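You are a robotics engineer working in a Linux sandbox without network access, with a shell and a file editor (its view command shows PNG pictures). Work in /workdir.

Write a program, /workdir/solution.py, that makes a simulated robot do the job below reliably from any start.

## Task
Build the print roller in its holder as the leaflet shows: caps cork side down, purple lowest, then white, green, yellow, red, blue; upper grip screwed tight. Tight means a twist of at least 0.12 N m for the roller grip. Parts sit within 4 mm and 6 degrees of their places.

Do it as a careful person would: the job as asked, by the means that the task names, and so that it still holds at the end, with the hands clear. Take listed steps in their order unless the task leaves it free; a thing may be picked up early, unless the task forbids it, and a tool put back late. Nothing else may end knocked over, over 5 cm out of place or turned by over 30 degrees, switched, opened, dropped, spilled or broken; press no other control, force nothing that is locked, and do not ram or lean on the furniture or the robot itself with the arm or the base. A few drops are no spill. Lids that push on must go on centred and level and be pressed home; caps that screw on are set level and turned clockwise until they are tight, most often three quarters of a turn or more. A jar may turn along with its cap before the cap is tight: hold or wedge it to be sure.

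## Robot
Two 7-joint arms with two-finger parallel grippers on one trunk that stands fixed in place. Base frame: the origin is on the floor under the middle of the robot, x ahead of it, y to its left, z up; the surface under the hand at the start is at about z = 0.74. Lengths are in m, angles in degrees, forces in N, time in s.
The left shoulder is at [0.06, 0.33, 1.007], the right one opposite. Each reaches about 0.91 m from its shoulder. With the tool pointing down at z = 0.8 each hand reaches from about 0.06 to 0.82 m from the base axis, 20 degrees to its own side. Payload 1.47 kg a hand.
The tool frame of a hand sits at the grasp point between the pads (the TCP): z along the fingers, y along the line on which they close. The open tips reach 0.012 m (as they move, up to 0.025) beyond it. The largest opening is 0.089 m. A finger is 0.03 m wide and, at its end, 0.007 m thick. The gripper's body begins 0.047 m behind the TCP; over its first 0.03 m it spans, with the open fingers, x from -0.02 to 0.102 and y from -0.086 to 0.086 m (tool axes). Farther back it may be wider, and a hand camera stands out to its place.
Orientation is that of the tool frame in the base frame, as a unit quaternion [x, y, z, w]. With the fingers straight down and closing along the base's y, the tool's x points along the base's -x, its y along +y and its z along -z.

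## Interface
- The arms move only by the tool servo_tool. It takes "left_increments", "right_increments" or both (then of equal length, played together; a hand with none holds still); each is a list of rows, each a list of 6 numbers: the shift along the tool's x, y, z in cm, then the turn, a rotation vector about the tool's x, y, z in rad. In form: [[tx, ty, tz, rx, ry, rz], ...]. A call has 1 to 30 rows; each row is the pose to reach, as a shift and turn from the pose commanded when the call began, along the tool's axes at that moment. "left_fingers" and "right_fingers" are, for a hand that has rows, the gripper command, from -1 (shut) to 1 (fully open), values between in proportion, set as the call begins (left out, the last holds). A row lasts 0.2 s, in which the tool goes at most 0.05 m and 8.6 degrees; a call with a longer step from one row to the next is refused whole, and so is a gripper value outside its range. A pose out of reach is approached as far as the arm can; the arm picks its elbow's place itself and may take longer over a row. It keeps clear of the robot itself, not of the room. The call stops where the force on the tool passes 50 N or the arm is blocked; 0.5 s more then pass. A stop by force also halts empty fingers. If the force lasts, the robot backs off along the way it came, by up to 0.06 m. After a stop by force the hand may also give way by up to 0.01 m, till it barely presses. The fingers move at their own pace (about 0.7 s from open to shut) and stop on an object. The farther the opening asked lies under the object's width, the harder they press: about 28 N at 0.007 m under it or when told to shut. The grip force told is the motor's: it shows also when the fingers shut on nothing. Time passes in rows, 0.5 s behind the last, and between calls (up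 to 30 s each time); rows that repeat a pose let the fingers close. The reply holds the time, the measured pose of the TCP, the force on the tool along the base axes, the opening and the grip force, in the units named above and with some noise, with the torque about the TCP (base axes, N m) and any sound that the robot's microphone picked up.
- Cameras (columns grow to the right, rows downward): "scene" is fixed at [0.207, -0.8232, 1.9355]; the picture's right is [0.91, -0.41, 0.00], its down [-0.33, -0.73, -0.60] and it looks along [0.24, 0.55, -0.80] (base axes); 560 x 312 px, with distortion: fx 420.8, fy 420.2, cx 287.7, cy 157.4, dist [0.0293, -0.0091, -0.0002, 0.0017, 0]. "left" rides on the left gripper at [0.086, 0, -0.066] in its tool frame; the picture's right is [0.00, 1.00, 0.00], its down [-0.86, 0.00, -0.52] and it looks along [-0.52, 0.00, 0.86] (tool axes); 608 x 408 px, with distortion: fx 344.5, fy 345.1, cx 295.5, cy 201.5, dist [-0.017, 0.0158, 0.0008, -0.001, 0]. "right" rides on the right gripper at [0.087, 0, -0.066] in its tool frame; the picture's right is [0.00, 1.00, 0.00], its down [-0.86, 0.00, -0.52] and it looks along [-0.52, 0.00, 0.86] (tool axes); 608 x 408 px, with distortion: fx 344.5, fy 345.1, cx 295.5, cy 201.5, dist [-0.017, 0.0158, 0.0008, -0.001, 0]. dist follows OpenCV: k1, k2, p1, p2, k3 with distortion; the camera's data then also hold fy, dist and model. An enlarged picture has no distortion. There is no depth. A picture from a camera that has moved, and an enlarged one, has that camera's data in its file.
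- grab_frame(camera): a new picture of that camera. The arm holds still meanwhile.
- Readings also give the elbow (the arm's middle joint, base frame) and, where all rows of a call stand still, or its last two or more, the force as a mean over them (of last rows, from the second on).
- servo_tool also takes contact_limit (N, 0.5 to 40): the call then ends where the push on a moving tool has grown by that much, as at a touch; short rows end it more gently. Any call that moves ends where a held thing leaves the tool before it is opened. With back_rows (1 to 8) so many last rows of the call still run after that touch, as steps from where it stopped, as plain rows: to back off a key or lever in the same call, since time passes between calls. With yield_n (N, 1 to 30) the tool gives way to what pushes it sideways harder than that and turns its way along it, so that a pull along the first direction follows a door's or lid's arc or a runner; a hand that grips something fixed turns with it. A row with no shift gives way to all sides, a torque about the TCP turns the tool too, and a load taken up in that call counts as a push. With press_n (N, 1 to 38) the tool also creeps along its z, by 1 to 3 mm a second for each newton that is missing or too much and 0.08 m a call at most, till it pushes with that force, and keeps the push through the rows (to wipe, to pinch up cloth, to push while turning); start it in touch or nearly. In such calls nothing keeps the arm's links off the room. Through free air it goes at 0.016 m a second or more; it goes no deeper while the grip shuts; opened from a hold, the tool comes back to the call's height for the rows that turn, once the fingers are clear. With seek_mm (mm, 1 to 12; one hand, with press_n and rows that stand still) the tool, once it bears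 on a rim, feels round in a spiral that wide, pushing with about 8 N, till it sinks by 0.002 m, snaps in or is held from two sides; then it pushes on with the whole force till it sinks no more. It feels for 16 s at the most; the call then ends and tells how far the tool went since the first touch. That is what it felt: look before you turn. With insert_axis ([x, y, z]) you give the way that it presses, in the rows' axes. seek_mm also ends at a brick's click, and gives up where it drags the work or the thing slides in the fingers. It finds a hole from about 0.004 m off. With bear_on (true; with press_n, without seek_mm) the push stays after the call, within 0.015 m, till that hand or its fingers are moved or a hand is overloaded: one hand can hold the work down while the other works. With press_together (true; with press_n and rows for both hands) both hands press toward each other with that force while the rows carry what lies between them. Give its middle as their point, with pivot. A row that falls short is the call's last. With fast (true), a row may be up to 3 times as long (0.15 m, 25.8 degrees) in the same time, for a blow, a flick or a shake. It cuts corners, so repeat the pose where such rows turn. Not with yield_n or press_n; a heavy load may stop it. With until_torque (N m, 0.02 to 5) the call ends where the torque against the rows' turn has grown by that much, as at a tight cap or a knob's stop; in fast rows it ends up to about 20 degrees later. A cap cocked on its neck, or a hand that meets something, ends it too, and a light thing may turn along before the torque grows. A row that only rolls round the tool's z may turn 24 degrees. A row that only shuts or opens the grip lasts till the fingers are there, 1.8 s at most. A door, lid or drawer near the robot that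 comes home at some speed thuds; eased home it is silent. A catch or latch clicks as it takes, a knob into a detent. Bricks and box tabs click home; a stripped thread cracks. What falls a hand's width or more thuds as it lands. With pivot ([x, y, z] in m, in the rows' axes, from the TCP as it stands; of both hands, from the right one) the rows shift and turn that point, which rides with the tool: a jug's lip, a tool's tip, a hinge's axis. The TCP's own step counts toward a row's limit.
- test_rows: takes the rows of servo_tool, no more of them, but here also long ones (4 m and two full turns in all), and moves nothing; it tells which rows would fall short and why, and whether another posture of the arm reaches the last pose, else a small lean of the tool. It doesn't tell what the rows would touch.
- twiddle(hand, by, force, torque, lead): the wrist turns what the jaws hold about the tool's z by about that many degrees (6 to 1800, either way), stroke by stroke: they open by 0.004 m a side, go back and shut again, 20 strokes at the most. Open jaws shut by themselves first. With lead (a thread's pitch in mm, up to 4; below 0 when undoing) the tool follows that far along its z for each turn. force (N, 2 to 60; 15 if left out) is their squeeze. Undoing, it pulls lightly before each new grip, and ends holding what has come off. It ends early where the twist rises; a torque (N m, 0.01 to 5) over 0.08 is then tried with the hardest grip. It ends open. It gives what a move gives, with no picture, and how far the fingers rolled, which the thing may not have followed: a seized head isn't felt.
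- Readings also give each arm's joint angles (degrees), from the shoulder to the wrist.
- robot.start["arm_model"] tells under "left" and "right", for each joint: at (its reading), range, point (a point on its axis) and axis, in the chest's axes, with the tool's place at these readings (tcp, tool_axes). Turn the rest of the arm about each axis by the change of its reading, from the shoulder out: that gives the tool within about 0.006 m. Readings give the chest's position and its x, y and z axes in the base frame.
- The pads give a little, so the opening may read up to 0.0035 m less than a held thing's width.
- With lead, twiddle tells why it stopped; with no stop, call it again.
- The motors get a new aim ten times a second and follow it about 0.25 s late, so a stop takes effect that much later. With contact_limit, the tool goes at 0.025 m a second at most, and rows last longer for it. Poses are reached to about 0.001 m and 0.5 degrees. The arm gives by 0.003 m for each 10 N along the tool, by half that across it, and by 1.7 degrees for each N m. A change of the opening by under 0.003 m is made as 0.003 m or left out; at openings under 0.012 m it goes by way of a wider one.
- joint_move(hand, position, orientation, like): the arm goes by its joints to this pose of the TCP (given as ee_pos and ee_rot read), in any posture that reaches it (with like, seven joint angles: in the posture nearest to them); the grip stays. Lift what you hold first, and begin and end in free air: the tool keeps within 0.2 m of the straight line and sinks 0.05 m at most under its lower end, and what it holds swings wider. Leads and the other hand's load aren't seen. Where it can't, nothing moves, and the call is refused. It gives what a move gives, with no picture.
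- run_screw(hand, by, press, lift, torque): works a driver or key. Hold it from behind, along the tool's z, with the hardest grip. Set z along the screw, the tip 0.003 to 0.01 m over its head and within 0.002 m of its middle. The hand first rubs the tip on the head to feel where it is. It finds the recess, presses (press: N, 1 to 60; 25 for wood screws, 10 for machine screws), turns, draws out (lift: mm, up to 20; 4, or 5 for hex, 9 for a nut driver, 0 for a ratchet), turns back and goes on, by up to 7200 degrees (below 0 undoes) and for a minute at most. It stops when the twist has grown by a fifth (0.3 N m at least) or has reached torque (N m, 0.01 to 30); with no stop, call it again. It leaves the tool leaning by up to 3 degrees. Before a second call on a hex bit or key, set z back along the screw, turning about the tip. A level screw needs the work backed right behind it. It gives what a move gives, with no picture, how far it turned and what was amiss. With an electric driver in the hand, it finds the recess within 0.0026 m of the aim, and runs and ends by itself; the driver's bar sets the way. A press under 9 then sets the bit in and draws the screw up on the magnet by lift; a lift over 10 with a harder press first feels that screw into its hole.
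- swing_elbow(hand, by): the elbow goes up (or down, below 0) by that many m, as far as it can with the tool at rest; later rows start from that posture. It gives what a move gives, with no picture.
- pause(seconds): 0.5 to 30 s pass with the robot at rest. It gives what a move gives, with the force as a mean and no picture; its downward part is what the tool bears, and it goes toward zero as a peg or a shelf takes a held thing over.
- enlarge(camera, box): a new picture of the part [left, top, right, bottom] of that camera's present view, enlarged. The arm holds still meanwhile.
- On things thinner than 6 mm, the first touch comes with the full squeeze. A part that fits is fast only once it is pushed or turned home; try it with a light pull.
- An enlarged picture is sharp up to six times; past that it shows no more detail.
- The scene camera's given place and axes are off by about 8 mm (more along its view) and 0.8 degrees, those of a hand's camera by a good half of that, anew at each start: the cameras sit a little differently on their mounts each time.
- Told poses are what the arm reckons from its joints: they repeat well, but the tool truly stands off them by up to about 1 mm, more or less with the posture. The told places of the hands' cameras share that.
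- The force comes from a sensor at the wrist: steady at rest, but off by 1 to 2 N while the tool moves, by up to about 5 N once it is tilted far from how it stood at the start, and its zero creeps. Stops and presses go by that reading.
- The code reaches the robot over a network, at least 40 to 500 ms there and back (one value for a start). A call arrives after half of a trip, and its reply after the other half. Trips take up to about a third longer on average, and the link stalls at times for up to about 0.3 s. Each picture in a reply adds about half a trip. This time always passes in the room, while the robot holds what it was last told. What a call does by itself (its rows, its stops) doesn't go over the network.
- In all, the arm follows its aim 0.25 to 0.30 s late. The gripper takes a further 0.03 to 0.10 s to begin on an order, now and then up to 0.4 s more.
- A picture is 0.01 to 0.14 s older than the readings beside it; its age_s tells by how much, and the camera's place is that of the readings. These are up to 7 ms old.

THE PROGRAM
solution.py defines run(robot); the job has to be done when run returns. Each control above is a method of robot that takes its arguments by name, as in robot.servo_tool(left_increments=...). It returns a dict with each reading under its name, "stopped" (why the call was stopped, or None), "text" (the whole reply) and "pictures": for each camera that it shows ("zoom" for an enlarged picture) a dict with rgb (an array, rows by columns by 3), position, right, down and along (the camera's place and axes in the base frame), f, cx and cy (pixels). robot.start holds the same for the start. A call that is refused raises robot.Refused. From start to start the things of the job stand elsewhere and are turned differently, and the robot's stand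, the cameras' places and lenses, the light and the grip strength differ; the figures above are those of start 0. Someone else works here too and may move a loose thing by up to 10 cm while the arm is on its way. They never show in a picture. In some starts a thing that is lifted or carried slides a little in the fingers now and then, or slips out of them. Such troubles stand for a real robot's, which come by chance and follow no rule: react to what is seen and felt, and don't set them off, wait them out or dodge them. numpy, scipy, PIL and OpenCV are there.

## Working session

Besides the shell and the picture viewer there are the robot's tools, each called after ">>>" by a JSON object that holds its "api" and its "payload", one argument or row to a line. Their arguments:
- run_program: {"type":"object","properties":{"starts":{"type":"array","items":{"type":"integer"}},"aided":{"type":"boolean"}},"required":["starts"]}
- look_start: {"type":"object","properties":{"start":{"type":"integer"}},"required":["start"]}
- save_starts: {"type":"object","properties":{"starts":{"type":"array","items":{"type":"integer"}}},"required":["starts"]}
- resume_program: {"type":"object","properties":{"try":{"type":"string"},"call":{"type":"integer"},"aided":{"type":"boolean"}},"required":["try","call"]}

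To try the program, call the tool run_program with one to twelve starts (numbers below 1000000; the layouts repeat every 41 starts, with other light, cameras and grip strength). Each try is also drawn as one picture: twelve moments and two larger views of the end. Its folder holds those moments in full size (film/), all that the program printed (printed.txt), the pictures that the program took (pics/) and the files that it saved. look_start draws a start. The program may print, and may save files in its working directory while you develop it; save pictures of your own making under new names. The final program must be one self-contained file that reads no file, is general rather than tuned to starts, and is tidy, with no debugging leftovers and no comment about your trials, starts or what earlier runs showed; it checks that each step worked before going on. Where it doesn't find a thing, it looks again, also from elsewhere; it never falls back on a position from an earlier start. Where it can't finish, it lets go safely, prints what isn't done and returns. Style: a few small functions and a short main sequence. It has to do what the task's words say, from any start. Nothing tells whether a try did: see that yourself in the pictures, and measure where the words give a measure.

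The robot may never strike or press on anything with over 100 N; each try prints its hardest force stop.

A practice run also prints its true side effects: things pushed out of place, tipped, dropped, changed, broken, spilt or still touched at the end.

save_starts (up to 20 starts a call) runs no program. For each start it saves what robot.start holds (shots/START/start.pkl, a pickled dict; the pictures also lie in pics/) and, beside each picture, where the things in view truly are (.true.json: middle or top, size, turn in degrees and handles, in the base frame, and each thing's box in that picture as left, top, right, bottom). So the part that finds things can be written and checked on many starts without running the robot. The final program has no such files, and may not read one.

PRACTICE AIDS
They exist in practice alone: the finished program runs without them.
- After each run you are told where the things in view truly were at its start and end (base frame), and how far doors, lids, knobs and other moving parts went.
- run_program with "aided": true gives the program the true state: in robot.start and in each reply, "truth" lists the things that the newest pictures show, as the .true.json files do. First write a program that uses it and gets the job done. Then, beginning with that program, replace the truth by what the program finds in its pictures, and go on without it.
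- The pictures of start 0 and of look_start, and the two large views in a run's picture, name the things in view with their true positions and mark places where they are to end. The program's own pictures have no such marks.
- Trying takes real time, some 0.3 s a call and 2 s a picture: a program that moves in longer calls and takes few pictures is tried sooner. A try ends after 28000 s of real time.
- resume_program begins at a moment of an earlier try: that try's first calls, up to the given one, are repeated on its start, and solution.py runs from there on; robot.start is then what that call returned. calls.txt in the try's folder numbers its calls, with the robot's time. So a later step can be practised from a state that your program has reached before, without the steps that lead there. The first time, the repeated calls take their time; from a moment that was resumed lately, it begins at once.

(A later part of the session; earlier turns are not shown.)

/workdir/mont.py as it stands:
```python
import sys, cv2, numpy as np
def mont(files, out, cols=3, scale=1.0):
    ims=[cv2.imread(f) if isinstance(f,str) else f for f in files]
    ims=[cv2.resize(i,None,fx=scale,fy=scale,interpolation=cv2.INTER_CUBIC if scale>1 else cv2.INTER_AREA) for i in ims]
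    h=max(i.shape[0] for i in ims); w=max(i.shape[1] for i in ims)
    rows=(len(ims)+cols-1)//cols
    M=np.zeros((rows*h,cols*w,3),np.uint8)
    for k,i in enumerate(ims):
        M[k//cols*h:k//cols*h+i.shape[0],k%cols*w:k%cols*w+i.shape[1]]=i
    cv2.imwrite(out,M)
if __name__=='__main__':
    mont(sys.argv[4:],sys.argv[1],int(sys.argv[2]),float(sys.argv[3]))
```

View /workdir/v/a.png

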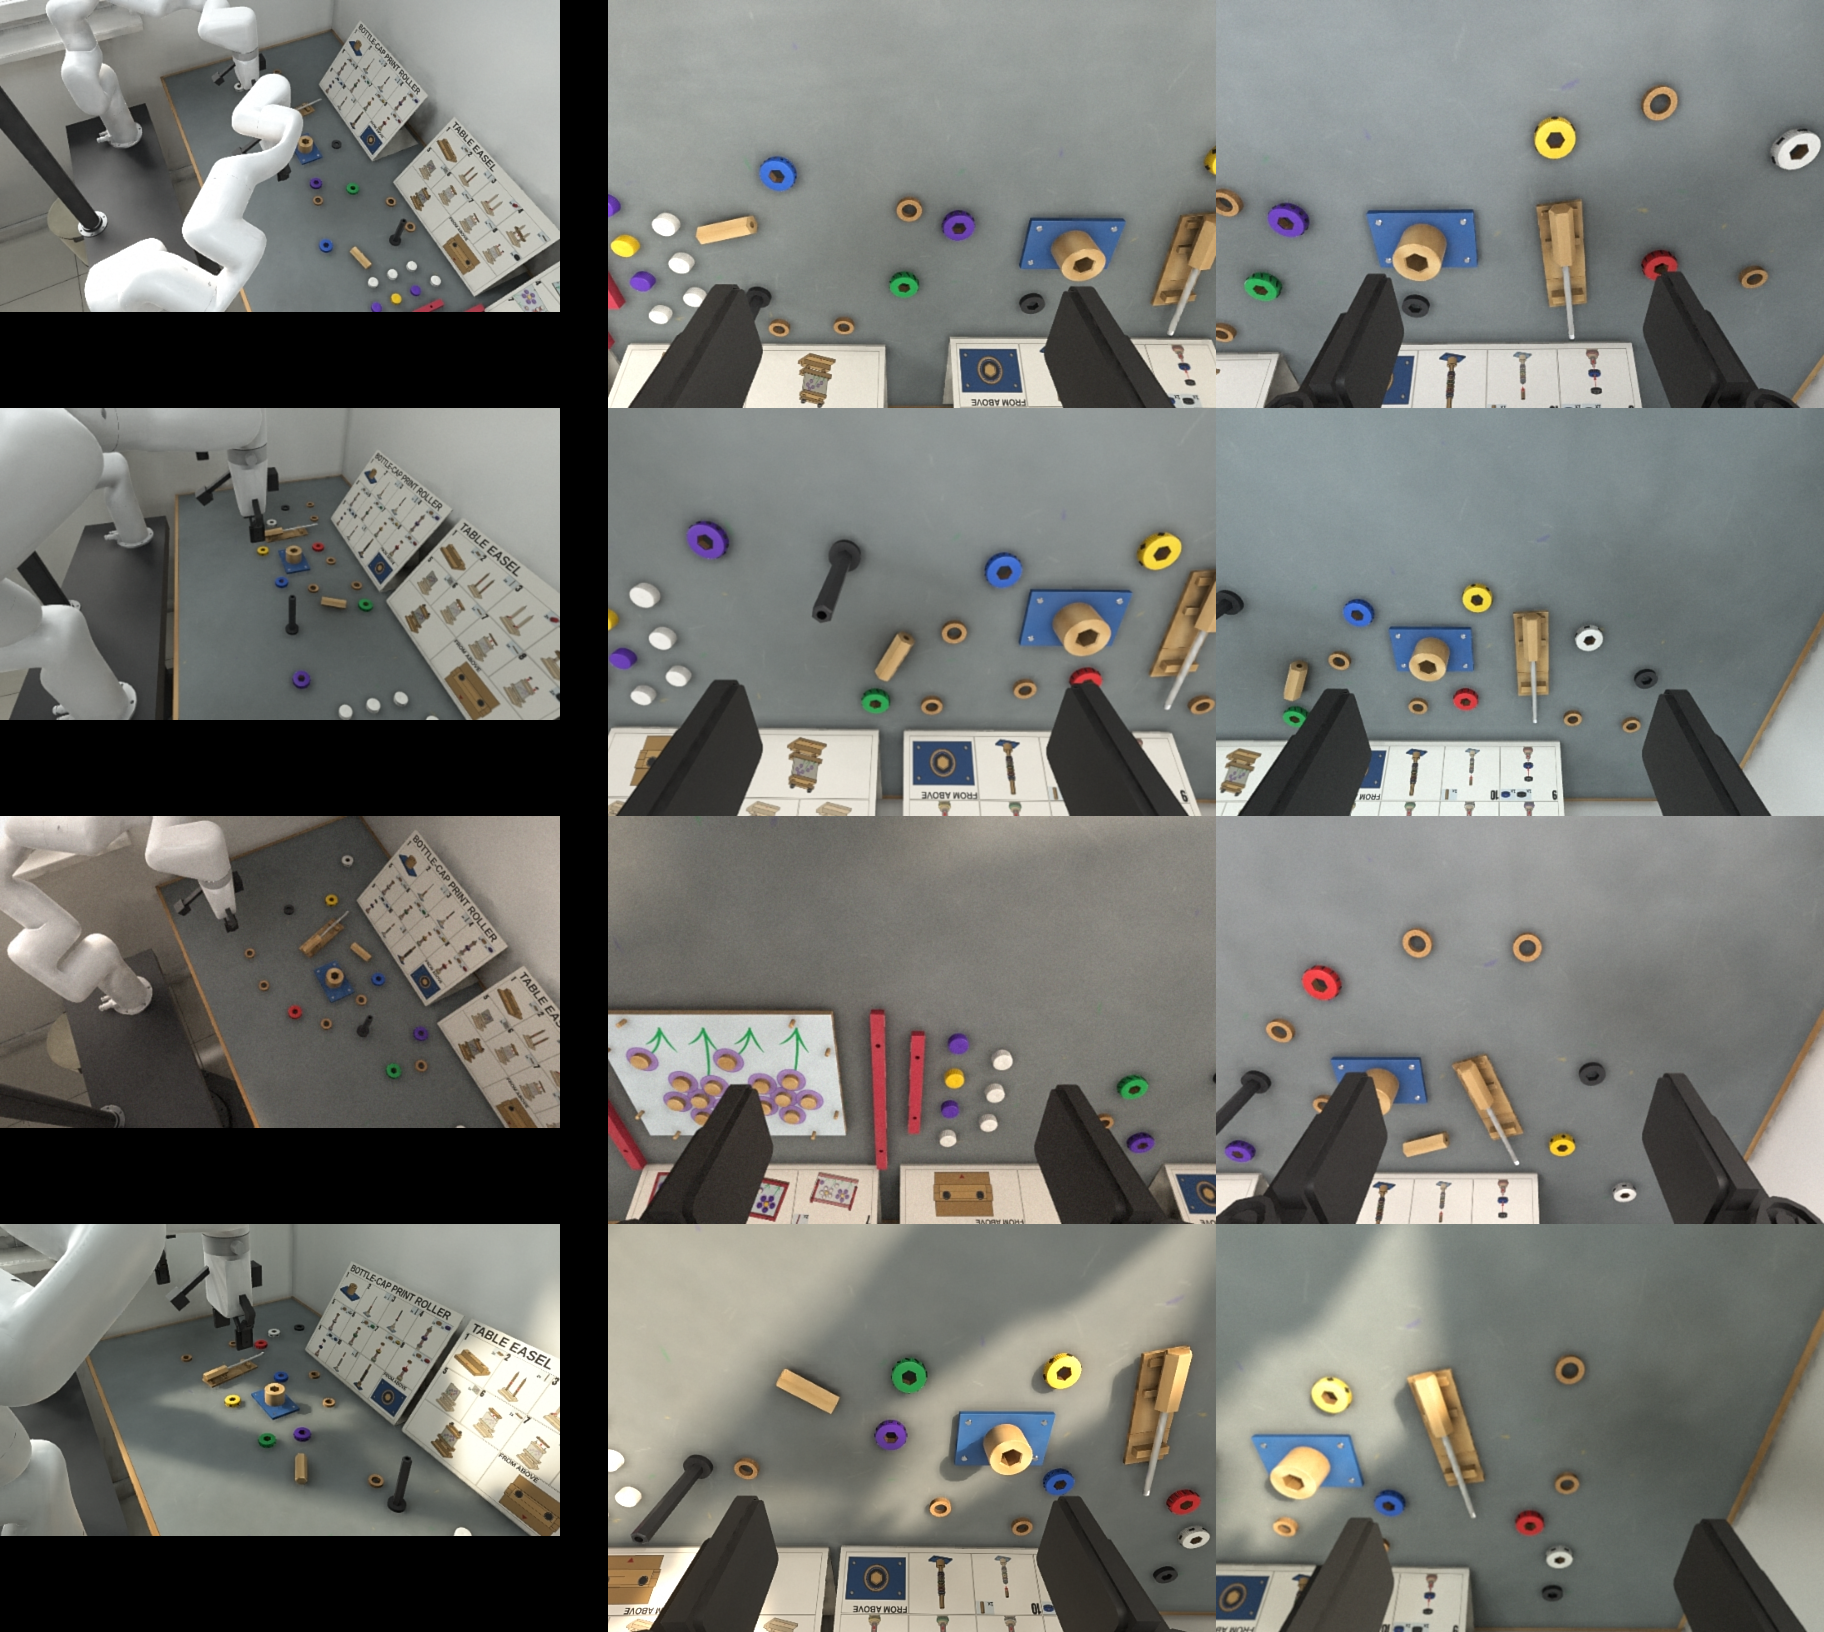

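```bash
cd /workdir; cat > lib0.py <<'E'
import numpy as np, cv2
from scipy.spatial.transform import Rotation as Rot, Slerp
DOWN = np.diag([-1.0, 1.0, -1.0])
def Rz(d): return Rot.from_euler('z', d, degrees=True).as_matrix()
def Ry(d): return Rot.from_euler('y', d, degrees=True).as_matrix()
def Rx(d): return Rot.from_euler('x', d, degrees=True).as_matrix()
class Arm:
    def __init__(s, robot, side):
        s.robot, s.side = robot, side
        s.r = robot.start
        s.p = np.array(s.r[side+'_ee_pos']); s.R = Rot.from_quat(s.r[side+'_ee_rot']).as_matrix()
    def upd(s, r):
        s.r = r
        s.p = np.array(r[s.side+'_ee_pos']); s.R = Rot.from_quat(r[s.side+'_ee_rot']).as_matrix()
    def go(s, p, R=None, fingers=None, step=0.04, **kw):
        R = s.R if R is None else R
        for it in range(4):
            d = s.R.T @ (np.array(p)-s.p); w = Rot.from_matrix(s.R.T@R).as_rotvec()
            n = int(max(1, np.ceil(np.linalg.norm(d)/step), np.ceil(np.degrees(np.linalg.norm(w))/8)))
            m = min(n, 30)
            rows = [list(np.r_[d*100, w]*(k+1)/n) for k in range(m)]
            a = {s.side+'_increments': rows}
            if fingers is not None: a[s.side+'_fingers'] = fingers
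            r = s.robot.servo_tool(**a, **kw)
            s.upd(r)
            if m == n or r['stopped']: break
        return r
def save(name, pic):
    cv2.imwrite(name+'.png', pic['rgb'][:, :, ::-1])
E
cat lib0.py > solution.py; cat >> solution.py <<'E'
def run(robot):
    L = Arm(robot, 'left'); Rr = Arm(robot, 'right')
    r = L.go([0.60, 0.12, 1.08], Ry(-25) @ DOWN)
    print(r['text']); print(r.keys(), r['pictures'].keys())
    r = robot.grab_frame(camera='left'); print(r['text']); print(r.keys())
    r = L.go([0.66, 0.08, 0.98], Ry(-30) @ DOWN)
    r = robot.grab_frame(camera='left')
    for box in ([150,100,450,300],[100,50,300,200],[300,50,500,200],[100,180,300,330],[300,180,500,330]):
        r = robot.enlarge(camera='left', box=box)
        print(r['text'], {k:(v if k!='rgb' else v.shape) for k,v in r['pictures']['zoom'].items()})
    r = L.go([0.45, 0.3, 1.08], DOWN)
    r = robot.enlarge(camera='scene', box=[310,15,435,165])
E
```

```text
(no output)
```

>>> {"api": "run_program", "payload": {
  "starts": [0],
  "aided": true
}}

```text
start 0: the program ran to its end; ended at 8 s after 11 calls; force stops 0; side effects: none; picture: runs/003_start0/film.png
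truly, at the start (base frame, m): roller axle middle [0.689, 0.174, 0.763], turned -172.0 degrees; roller core middle [0.74, -0.429, 0.804], turned -24.0 degrees; violet print cap middle [0.608, -0.146, 0.746], turned 178.0 degrees; cork ring middle [0.585, -0.209, 0.744], turned -7.0 degrees; white print cap middle [0.528, 0.395, 0.746], turned -57.0 degrees; cork ring middle [0.702, 0.414, 0.744], turned 147.0 degrees; green print cap middle [0.711, -0.215, 0.746], turned 104.0 degrees; cork ring middle [0.801, -0.308, 0.744], turned 147.0 degrees; yellow print cap middle [0.514, 0.152, 0.746], turned -117.0 degrees; cork ring middle [0.48, 0.249, 0.744], turned 12.0 degrees; red print cap middle [0.68, 0.29, 0.746], turned 93.0 degrees; cork ring middle [0.807, -0.41, 0.744], turned -110.0 degrees; blue print cap middle [0.537, -0.362, 0.746], turned 179.0 degrees; end disc middle [0.751, -0.023, 0.744], turned -7.0 degrees; roller grip middle [0.614, -0.44, 0.751], turned -76.0 degrees; axle rest middle [0.669, 0.171, 0.749], turned -82.0 degrees
truly, at the end (base frame, m): roller axle middle [0.689, 0.174, 0.763], turned -172.0 degrees; roller core middle [0.74, -0.429, 0.804], turned -24.0 degrees; violet print cap middle [0.608, -0.146, 0.746], turned 178.0 degrees; cork ring middle [0.585, -0.209, 0.744], turned -7.0 degrees; white print cap middle [0.528, 0.395, 0.746], turned -57.0 degrees; cork ring middle [0.702, 0.414, 0.744], turned 147.0 degrees; green print cap middle [0.711, -0.215, 0.746], turned 104.0 degrees; cork ring middle [0.801, -0.308, 0.744], turned 147.0 degrees; yellow print cap middle [0.514, 0.152, 0.746], turned -117.0 degrees; red print cap middle [0.68, 0.29, 0.746], turned 93.0 degrees; cork ring middle [0.807, -0.41, 0.744],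 turned -110.0 degrees; blue print cap middle [0.537, -0.362, 0.746], turned 179.0 degrees; end disc middle [0.751, -0.023, 0.744], turned -7.0 degrees; roller grip middle [0.614, -0.44, 0.751], turned -76.0 degrees; axle rest middle [0.669, 0.171, 0.749], turned -82.0 degrees
.3053, 1.2979]
right_ee_pos: [0.4401, -0.2152, 1.0472]
right_ee_rot: [-0.001, 1.0, 0.0, -0.001]
right_ft_force: [0.2, -0.2, 0.2]
right_moment: [0.04, 0.03, 0.0]
right_opening: 0.0887
right_gripper_force: 0.0
right_joint angles: [98.4, -43.2, -58.8, 117.6, -35.8, 88.8, -131.0]
right_elbow: [0.1309, -0.502, 1.2391]
left joints allow a turn about the tool's z of: [20.0, -320.0]
chest position: [0.0002, -0.0002, 1.0069]
chest axes: [[1.0, 0.0, -0.0001], [0.0, 1.0, 0.0], [0.0001, 0.0, 1.0]]
dict_keys(['stopped', 'text', 'time_s', 'left_ee_pos', 'left_ee_rot', 'left_ft_force', 'left_moment', 'left_opening', 'left_gripper_force', 'left_joint angles', 'left_elbow', 'right_ee_pos', 'right_ee_rot', 'right_ft_force', 'right_moment', 'right_opening', 'right_gripper_force', 'right_joint angles', 'right_elbow', "left joints allow a turn about the tool's z of", 'chest position', 'chest axes', 'truth', 'pictures']) dict_keys([])
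taken
dict_keys(['stopped', 'text', 'taken', 'truth', 'pictures'])
2.02 times; it has an f, cx and cy of its own {'position': array([0.5519, 0.0797, 0.9939]), 'right': array([4.7e-03, 1.0e+00, 8.0e-04]), 'down': array([ 0.4802, -0.0029,  0.8772]), 'along': array([ 0.8772, -0.0037, -0.4802]), 'f': 695.4, 'cx': 294.2, 'cy': 208.0, 'age_s': 0.098, 'rgb': (410, 608, 3)}
2.72 times; it has an f, cx and cy of its own {'position': array([0.5518, 0.0797, 0.9939]), 'right': array([4.6e-03, 1.0e+00, 8.0e-04]), 'down': array([ 0.4803, -0.0029,  0.8771]), 'along': array([ 0.8771, -0.0037, -0.4803]), 'f': 937.7, 'cx': 564.5, 'cy': 413.6, 'age_s': 0.125, 'rgb': (410, 608, 3)}
2.71 times; it has an f, cx and cy of its own {'position': array([0.5518, 0.0797, 0.9939]), 'right': array([4.5e-03, 1.0e+00, 8.0e-04]), 'down': array([ 0.4803, -0.0029,  0.8771]), 'along': array([ 0.8771, -0.0036, -0.4803]), 'f': 935.1, 'cx': 18.2, 'cy': 413.6, 'age_s': 0.119, 'rgb': (410, 608, 3)}
2.73 times; it has an f, cx and cy of its own {'position': array([0.5518, 0.0797, 0.994 ]), 'right': array([4.5e-03, 1.0e+00, 8.0e-04]), 'down': array([ 0.4803, -0.0029,  0.8771]), 'along': array([ 0.8771, -0.0036, -0.4803]), 'f': 940.3, 'cx': 565.0, 'cy': 58.9, 'age_s': 0.112, 'rgb': (410, 608, 3)}
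2.72 times; it has an f, cx and cy of its own {'position': array([0.5518, 0.0797, 0.994 ]), 'right': array([4.5e-03, 1.0e+00, 8.0e-04]), 'down': array([ 0.4803, -0.0029,  0.8771]), 'along': array([ 0.8771, -0.0036, -0.4803]), 'f': 937.7, 'cx': 17.7, 'cy': 58.9, 'age_s': 0.116, 'rgb': (410, 608, 3)}
```

```bash
cd /workdir; ls -R runs/003_start0; cat runs/003_start0/calls.txt; head -40 runs/003_start0/printed.txt; cd runs/003_start0/pics; python3 ../../../mont.py ../../../v/a.png 3 1 *.png
```

```text
runs/003_start0:
calls.txt
film
film.png
pics
printed.txt
solution.py

runs/003_start0/film:
00_0s.png
01_0s.png
02_0s.png
03_7s.png
04_7s.png
05_7s.png
06_7s.png
07_7s.png
08_7s.png
09_8s.png
10_8s.png
11_8s.png

runs/003_start0/pics:
000_left.json
000_left.png
000_right.json
000_right.png
000_scene.json
000_scene.png
002_left.json
002_left.png
004_left.json
004_left.png
005_zoom.json
005_zoom.png
006_zoom.json
006_zoom.png
007_zoom.json
007_zoom.png
008_zoom.json
008_zoom.png
009_zoom.json
009_zoom.png
012_zoom.json
012_zoom.png
1 1.4 s servo_tool
2 1.6 s grab_frame
3 3.4 s servo_tool
4 3.5 s grab_frame
5 3.8 s enlarge
6 4.0 s enlarge
7 4.3 s enlarge
8 4.6 s enlarge
9 4.8 s enlarge
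10 7.4 s servo_tool
11 7.6 s enlarge
time_s: 1.4
left_ee_pos: [0.6004, 0.1197, 1.0793]
left_ee_rot: [-0.001, 0.977, -0.001, 0.213]
left_ft_force: [-0.4, -0.6, 0.3]
left_moment: [0.1, -0.04, 0.02]
left_opening: 0.0887
left_gripper_force: 0.0
left_joint angles: [18.0, 2.3, 6.5, 103.9, -12.9, 51.8, -149.5]
left_elbow: [0.119, 0.3053, 1.2979]
right_ee_pos: [0.4401, -0.2152, 1.0472]
right_ee_rot: [-0.001, 1.0, 0.0, -0.001]
right_ft_force: [0.2, -0.2, 0.2]
right_moment: [0.04, 0.03, 0.0]
right_opening: 0.0887
right_gripper_force: 0.0
right_joint angles: [98.4, -43.2, -58.8, 117.6, -35.8, 88.8, -131.0]
right_elbow: [0.1309, -0.502, 1.2391]
left joints allow a turn about the tool's z of: [20.0, -320.0]
chest position: [0.0002, -0.0002, 1.0069]
chest axes: [[1.0, 0.0, -0.0001], [0.0, 1.0, 0.0], [0.0001, 0.0, 1.0]]
dict_keys(['stopped', 'text', 'time_s', 'left_ee_pos', 'left_ee_rot', 'left_ft_force', 'left_moment', 'left_opening', 'left_gripper_force', 'left_joint angles', 'left_elbow', 'right_ee_pos', 'right_ee_rot', 'right_ft_force', 'right_moment', 'right_opening', 'right_gripper_force', 'right_joint angles', 'right_elbow', "left joints allow a turn about the tool's z of", 'chest position', 'chest axes', 'truth', 'pictures']) dict_keys([])
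taken
dict_keys(['stopped', 'text', 'taken', 'truth', 'pictures'])
2.02 times; it has an f, cx and cy of its own {'position': array([0.5519, 0.0797, 0.9939]), 'right': array([4.7e-03, 1.0e+00, 8.0e-04]), 'down': array([ 0.4802, -0.0029,  0.8772]), 'along': array([ 0.8772, -0.0037, -0.4802]), 'f': 695.4, 'cx': 294.2, 'cy': 208.0, 'age_s': 0.098, 'rgb': (410, 608, 3)}
2.72 times; it has an f, cx and cy of its own {'position': array([0.5518, 0.0797, 0.9939]), 'right': array([4.6e-03, 1.0e+00, 8.0e-04]), 'down': array([ 0.4803, -0.0029,  0.8771]), 'along': array([ 0.8771, -0.0037, -0.4803]), 'f': 937.7, 'cx': 564.5, 'cy': 413.6, 'age_s': 0.125, 'rgb': (410, 608, 3)}
2.71 times; it has an f, cx and cy of its own {'position': array([0.5518, 0.0797, 0.9939]), 'right': array([4.5e-03, 1.0e+00, 8.0e-04]), 'down': array([ 0.4803, -0.0029,  0.8771]), 'along': array([ 0.8771, -0.0036, -0.4803]), 'f': 935.1, 'cx': 18.2, 'cy': 413.6, 'age_s': 0.119, 'rgb': (410, 608, 3)}
2.73 times; it has an f, cx and cy of its own {'position': array([0.5518, 0.0797, 0.994 ]), 'right': array([4.5e-03, 1.0e+00, 8.0e-04]), 'down': array([ 0.4803, -0.0029,  0.8771]), 'along': array([ 0.8771, -0.0036, -0.4803]), 'f': 940.3, 'cx': 565.0, 'cy': 58.9, 'age_s': 0.112, 'rgb': (410, 608, 3)}
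2.72 times; it has an f, cx and cy of its own {'position': array([0.5518, 0.0797, 0.994 ]), 'right': array([4.5e-03, 1.0e+00, 8.0e-04]), 'down': array([ 0.4803, -0.0029,  0.8771]), 'along': array([ 0.8771, -0.0036, -0.4803]), 'f': 937.7, 'cx': 17.7, 'cy': 58.9, 'age_s': 0.116, 'rgb': (410, 608, 3)}
```

View /workdir/v/a.png

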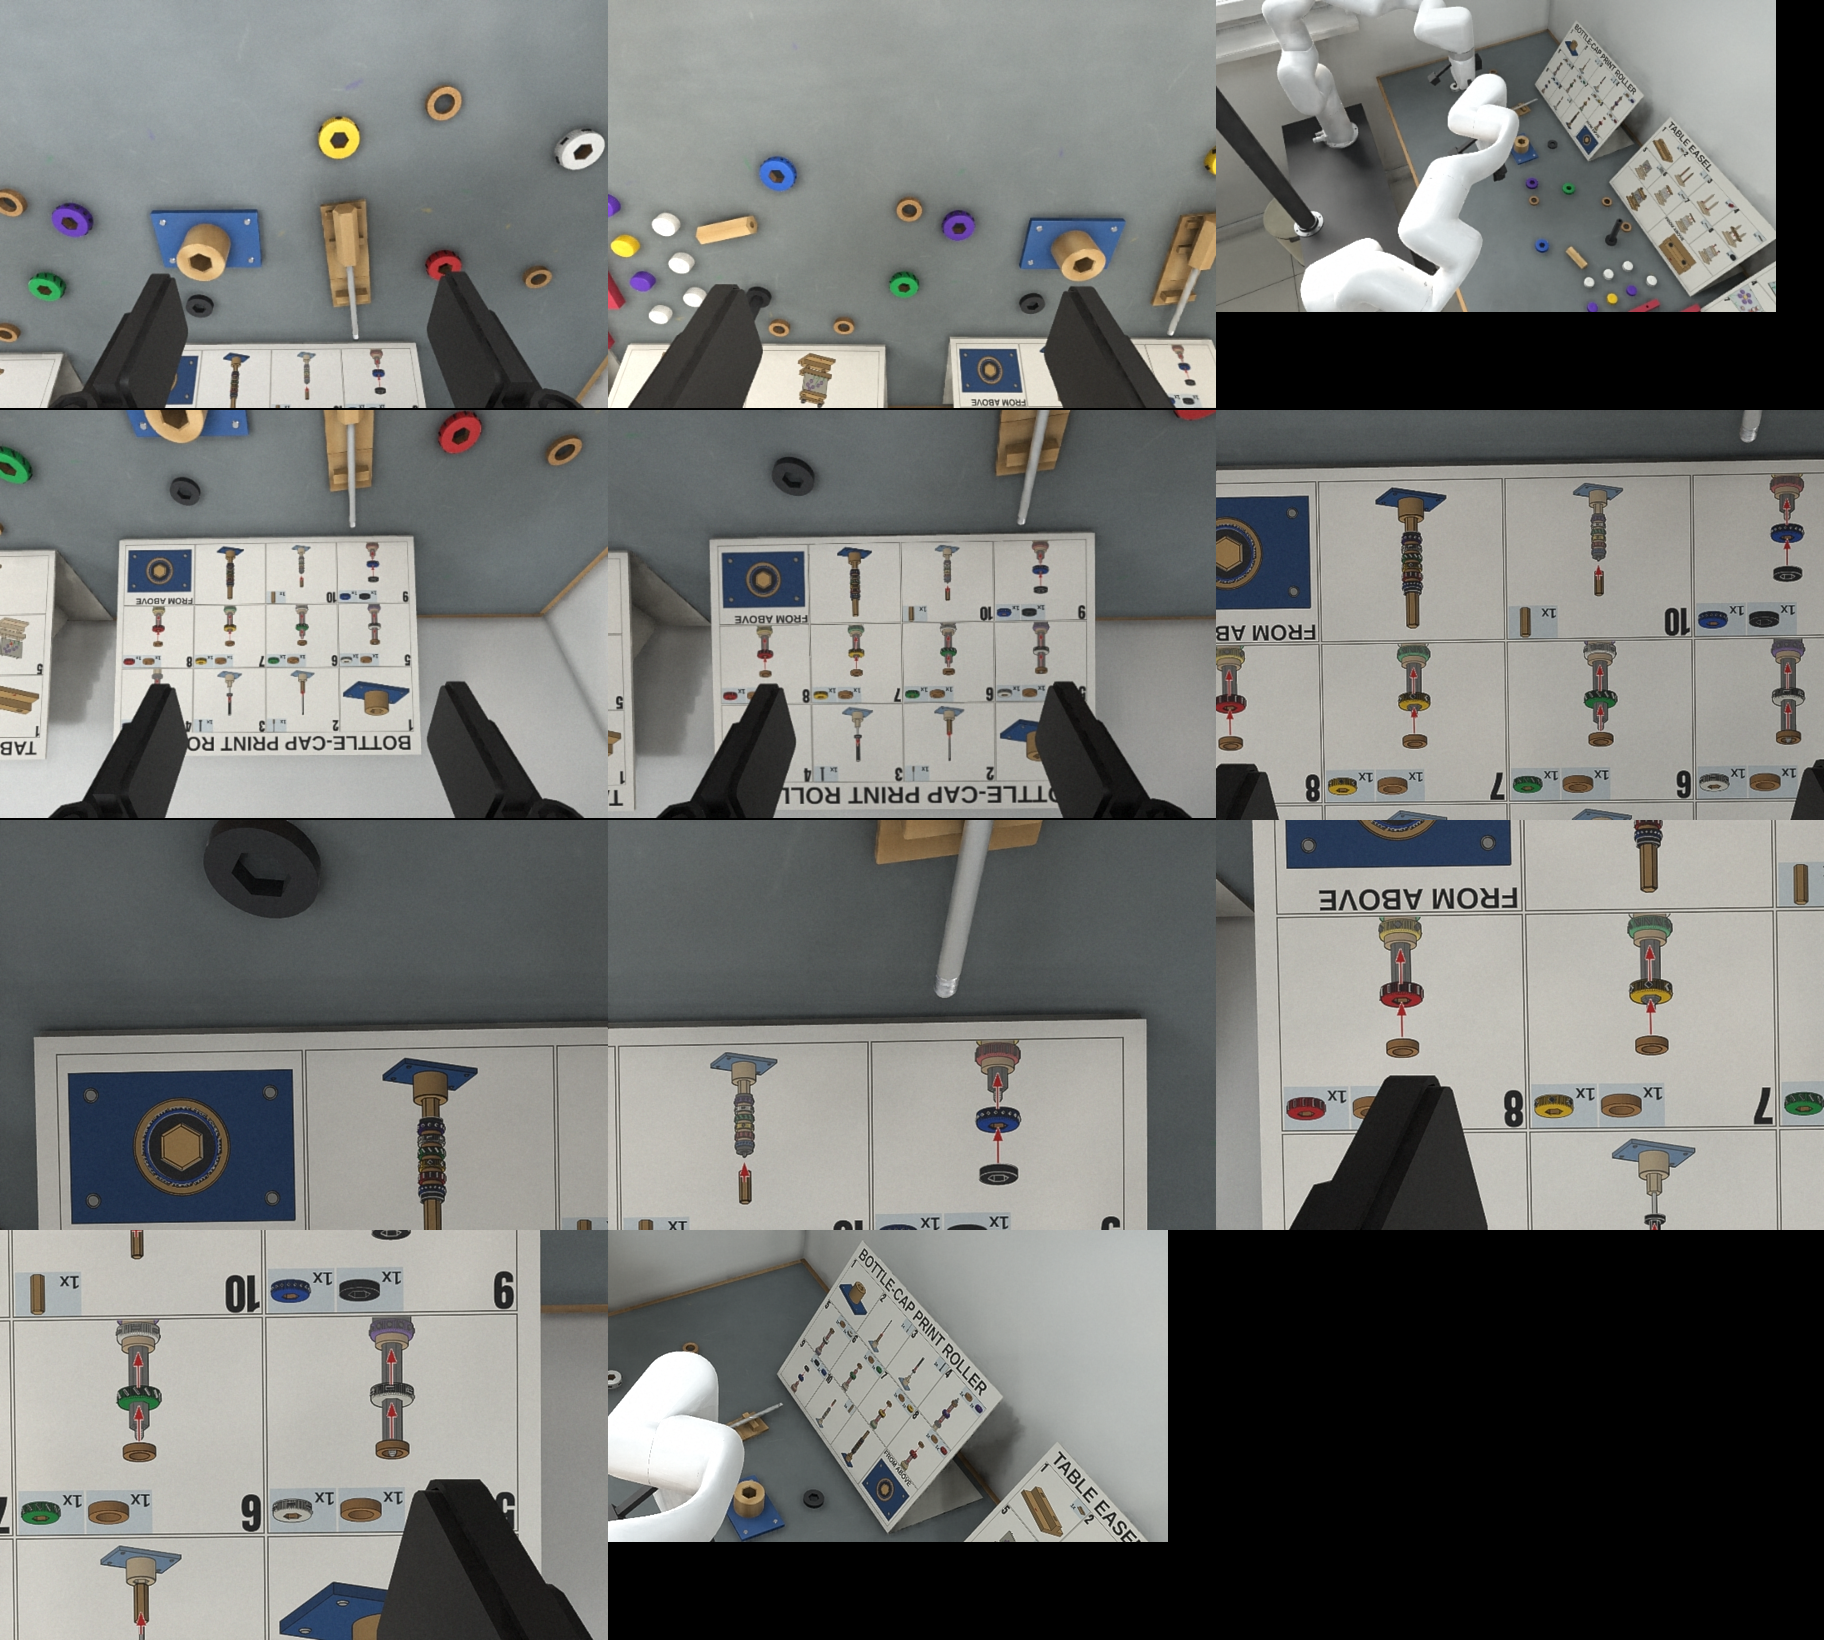

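View /workdir/runs/003_start0/film.png

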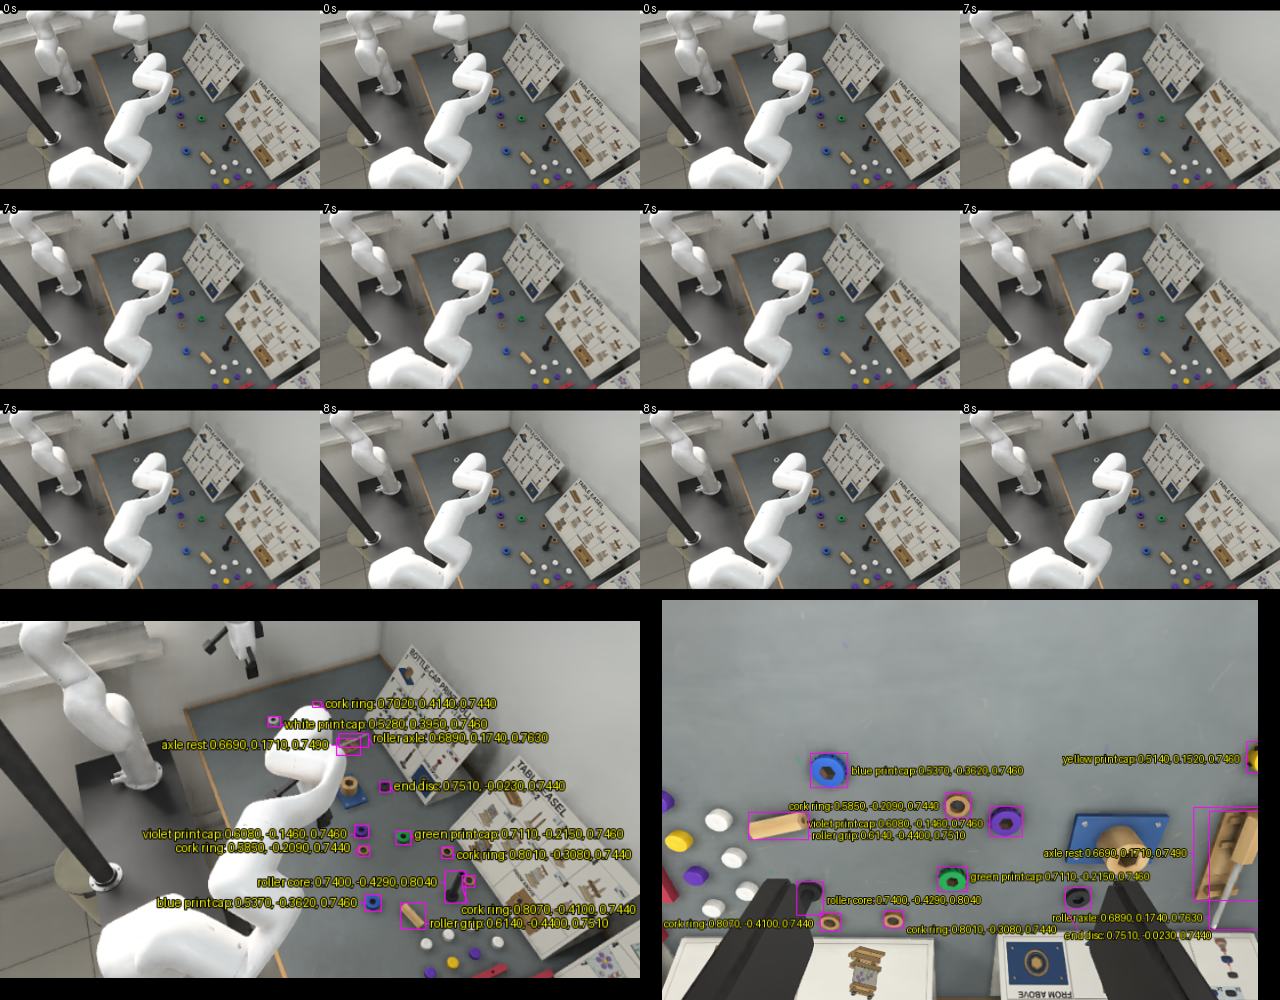

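```bash
cd /workdir; cat >> lib0.py <<'E'
def proj(pic, P):
    d = np.array(P)-pic['position']
    z = d@pic['along']
    return np.array([pic['cx']+pic['f']*(d@pic['right'])/z, pic['cy']+pic['f']*(d@pic['down'])/z])
def look(robot, A, P, dist=0.15, pitch=0, yaw=0, half=0.04, off=-0.1):
    """camera looks at P; pitch = tool lean"""
    R = Rz(yaw) @ Ry(pitch) @ DOWN
    al = np.array([-0.517,0,0.856]); dn = np.array([-0.856,0,-0.517])
    cam = np.array(P) - R@(al+off*dn)*dist
    p = cam - R@np.array([0.086,0,-0.066])
    A.go([A.p[0],A.p[1],max(A.p[2],0.97)])
    A.go([p[0],p[1],max(p[2],0.97)], R)
    A.go(p, R)
    pic = robot.grab_frame(camera=A.side)['pictures'][A.side]
    u,v = proj(pic, P); h = half/dist*pic['f']
    z = robot.enlarge(camera=A.side, box=[int(u-1.5*h),int(v-h),int(u+1.5*h),int(v+h)])
    print(P, A.p, z['text'])
E
cat lib0.py > solution.py; cat >> solution.py <<'E'
def run(robot):
    L = Arm(robot, 'left'); Rr = Arm(robot, 'right')
    Rr.go([0.44,-0.35,1.05])
    r = L.go([0.66, 0.08, 1.02], Ry(-50) @ DOWN)
    r = robot.grab_frame(camera='left')
    for box in ([100,50,300,200],[280,50,480,200],[100,150,300,300],[280,150,480,300]):
        r = robot.enlarge(camera='left', box=box)
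    look(robot, L, [0.64,0.0,0.78], 0.19, 15, 0, 0.04)
    look(robot, L, [0.64,0.0,0.76], 0.22, -15, 0, 0.05)
    look(robot, L, [0.514,0.152,0.75], 0.17, 10, 0, 0.025)
    look(robot, L, [0.514,0.152,0.75], 0.19, -20, 0, 0.025)
    look(robot, L, [0.48,0.249,0.75], 0.17, 10, 0, 0.025)
    look(robot, L, [0.751,-0.023,0.75], 0.19, 10, 0, 0.025)
    look(robot, L, [0.64,0.17,0.76], 0.22, 0, -90, 0.05)
    look(robot, L, [0.74,0.18,0.76], 0.22, 0, -90, 0.05)
    L.go([0.45, 0.3, 1.08], DOWN)
    look(robot, Rr, [0.74,-0.429,0.869], 0.17, 10, 0, 0.02)
    look(robot, Rr, [0.74,-0.429,0.80], 0.3, -15, 0, 0.075)
    look(robot, Rr, [0.614,-0.44,0.751], 0.2, 0, 80, 0.04)
    look(robot, Rr, [0.614,-0.44,0.751], 0.2, 0, -80, 0.04)
E
```

```text
(no output)
```

>>> {"api": "run_program", "payload": {
  "starts": [0],
  "aided": true
}}

```text
start 0: the program crashed; ended at 62 s after 63 calls; force stops 0; side effects: none; picture: runs/004_start0/film.png
truly, at the start (base frame, m): roller axle middle [0.689, 0.174, 0.763], turned -172.0 degrees; roller core middle [0.74, -0.429, 0.804], turned -24.0 degrees; violet print cap middle [0.608, -0.146, 0.746], turned 178.0 degrees; cork ring middle [0.585, -0.209, 0.744], turned -7.0 degrees; white print cap middle [0.528, 0.395, 0.746], turned -57.0 degrees; cork ring middle [0.702, 0.414, 0.744], turned 147.0 degrees; green print cap middle [0.711, -0.215, 0.746], turned 104.0 degrees; cork ring middle [0.801, -0.308, 0.744], turned 147.0 degrees; yellow print cap middle [0.514, 0.152, 0.746], turned -117.0 degrees; cork ring middle [0.48, 0.249, 0.744], turned 12.0 degrees; red print cap middle [0.68, 0.29, 0.746], turned 93.0 degrees; cork ring middle [0.807, -0.41, 0.744], turned -110.0 degrees; blue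 print cap middle [0.537, -0.362, 0.746], turned 179.0 degrees; end disc middle [0.751, -0.023, 0.744], turned -7.0 degrees; roller grip middle [0.614, -0.44, 0.751], turned -76.0 degrees; axle rest middle [0.669, 0.171, 0.749], turned -82.0 degrees
truly, at the end (base frame, m): roller axle middle [0.689, 0.174, 0.763], turned -172.0 degrees; roller core middle [0.74, -0.429, 0.804], turned -24.0 degrees; violet print cap middle [0.608, -0.146, 0.746], turned 178.0 degrees; cork ring middle [0.585, -0.209, 0.744], turned -7.0 degrees; white print cap middle [0.528, 0.395, 0.746], turned -57.0 degrees; cork ring middle [0.702, 0.414, 0.744], turned 147.0 degrees; green print cap middle [0.711, -0.215, 0.746], turned 104.0 degrees; cork ring middle [0.801, -0.308, 0.744], turned 147.0 degrees; yellow print cap middle [0.514, 0.152, 0.746], turned -117.0 degrees; cork ring middle [0.48, 0.249, 0.744], turned 12.0 degrees; red print cap middle [0.68, 0.29, 0.746], turned 93.0 degrees; cork ring middle [0.807, -0.41, 0.744], turned -110.0 degrees; blue print cap middle [0.537, -0.362, 0.746], turned 179.0 degrees; end disc middle [0.751, -0.023, 0.744], turned -7.0 degrees; roller grip middle [0.614, -0.44, 0.751], turned -76.0 degrees; white bottle cap middle [0.609, -0.519, 0.746], turned 77.0 degrees
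[0.64, 0.0, 0.78] [0.6674 0.0175 0.9766] 2.78 times; it has an f, cx and cy of its own
[0.64, 0.0, 0.76] [ 0.5966 -0.0023  0.8882] 2.58 times; it has an f, cx and cy of its own
[0.514, 0.152, 0.75] [0.5405 0.1518 0.8347] 3.99 times; it has an f, cx and cy of its own
[0.514, 0.152, 0.75] [0.4811 0.1513 0.8515] 4.46 times; it has an f, cx and cy of its own
[0.48, 0.249, 0.75] [0.5068 0.2495 0.8337] 3.99 times; it has an f, cx and cy of its own
[0.751, -0.023, 0.75] [0.661  0.0912 0.9681] 4.46 times; it has an f, cx and cy of its own
[0.64, 0.17, 0.76] [0.6503 0.1322 0.9676] 2.57 times; it has an f, cx and cy of its own
[0.74, 0.18, 0.76] [0.6505 0.1333 0.9698] 2.57 times; it has an f, cx and cy of its own
[0.74, -0.429, 0.869] [ 0.701  -0.4122  0.9852] 4.98 times; it has an f, cx and cy of its own
[0.74, -0.429, 0.8] [ 0.6447 -0.4285  0.9881] 2.35 times; it has an f, cx and cy of its own
Traceback (most recent call last):
  File "solution.py", line 65, in run
    look(robot, Rr, [0.614,-0.44,0.751], 0.2, 0, 80, 0.04)
    ~~~~^^^^^^^^^^^^^^^^^^^^^^^^^^^^^^^^^^^^^^^^^^^^^^^^^^
  File "solution.py", line 45, in look
    z = robot.enlarge(camera=A.side, box=[int(u-1.5*h),int(v-h),int(u+1.5*h),int(v+h)])
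Refused: -39 is not a number from 0 to 408
```

```bash
cd /workdir; cd runs/004_start0/pics; ls *.png | tr '\n' ' '; python3 ../../../mont.py ../../../v/a.png 3 1 $(ls *_zoom.png | head -14);  python3 ../../../mont.py ../../../v/b.png 3 1 $(ls *_left.png *_right.png | tail -n +3)
```

```text
000_left.png 000_right.png 000_scene.png 003_left.png 004_zoom.png 005_zoom.png 006_zoom.png 007_zoom.png 012_left.png 013_zoom.png 018_left.png 019_zoom.png 024_left.png 025_zoom.png 030_left.png 031_zoom.png 036_left.png 037_zoom.png 042_left.png 043_zoom.png 048_left.png 049_zoom.png 054_left.png 055_zoom.png 061_right.png 062_zoom.png 067_right.png 068_zoom.png 072_right.png 
```

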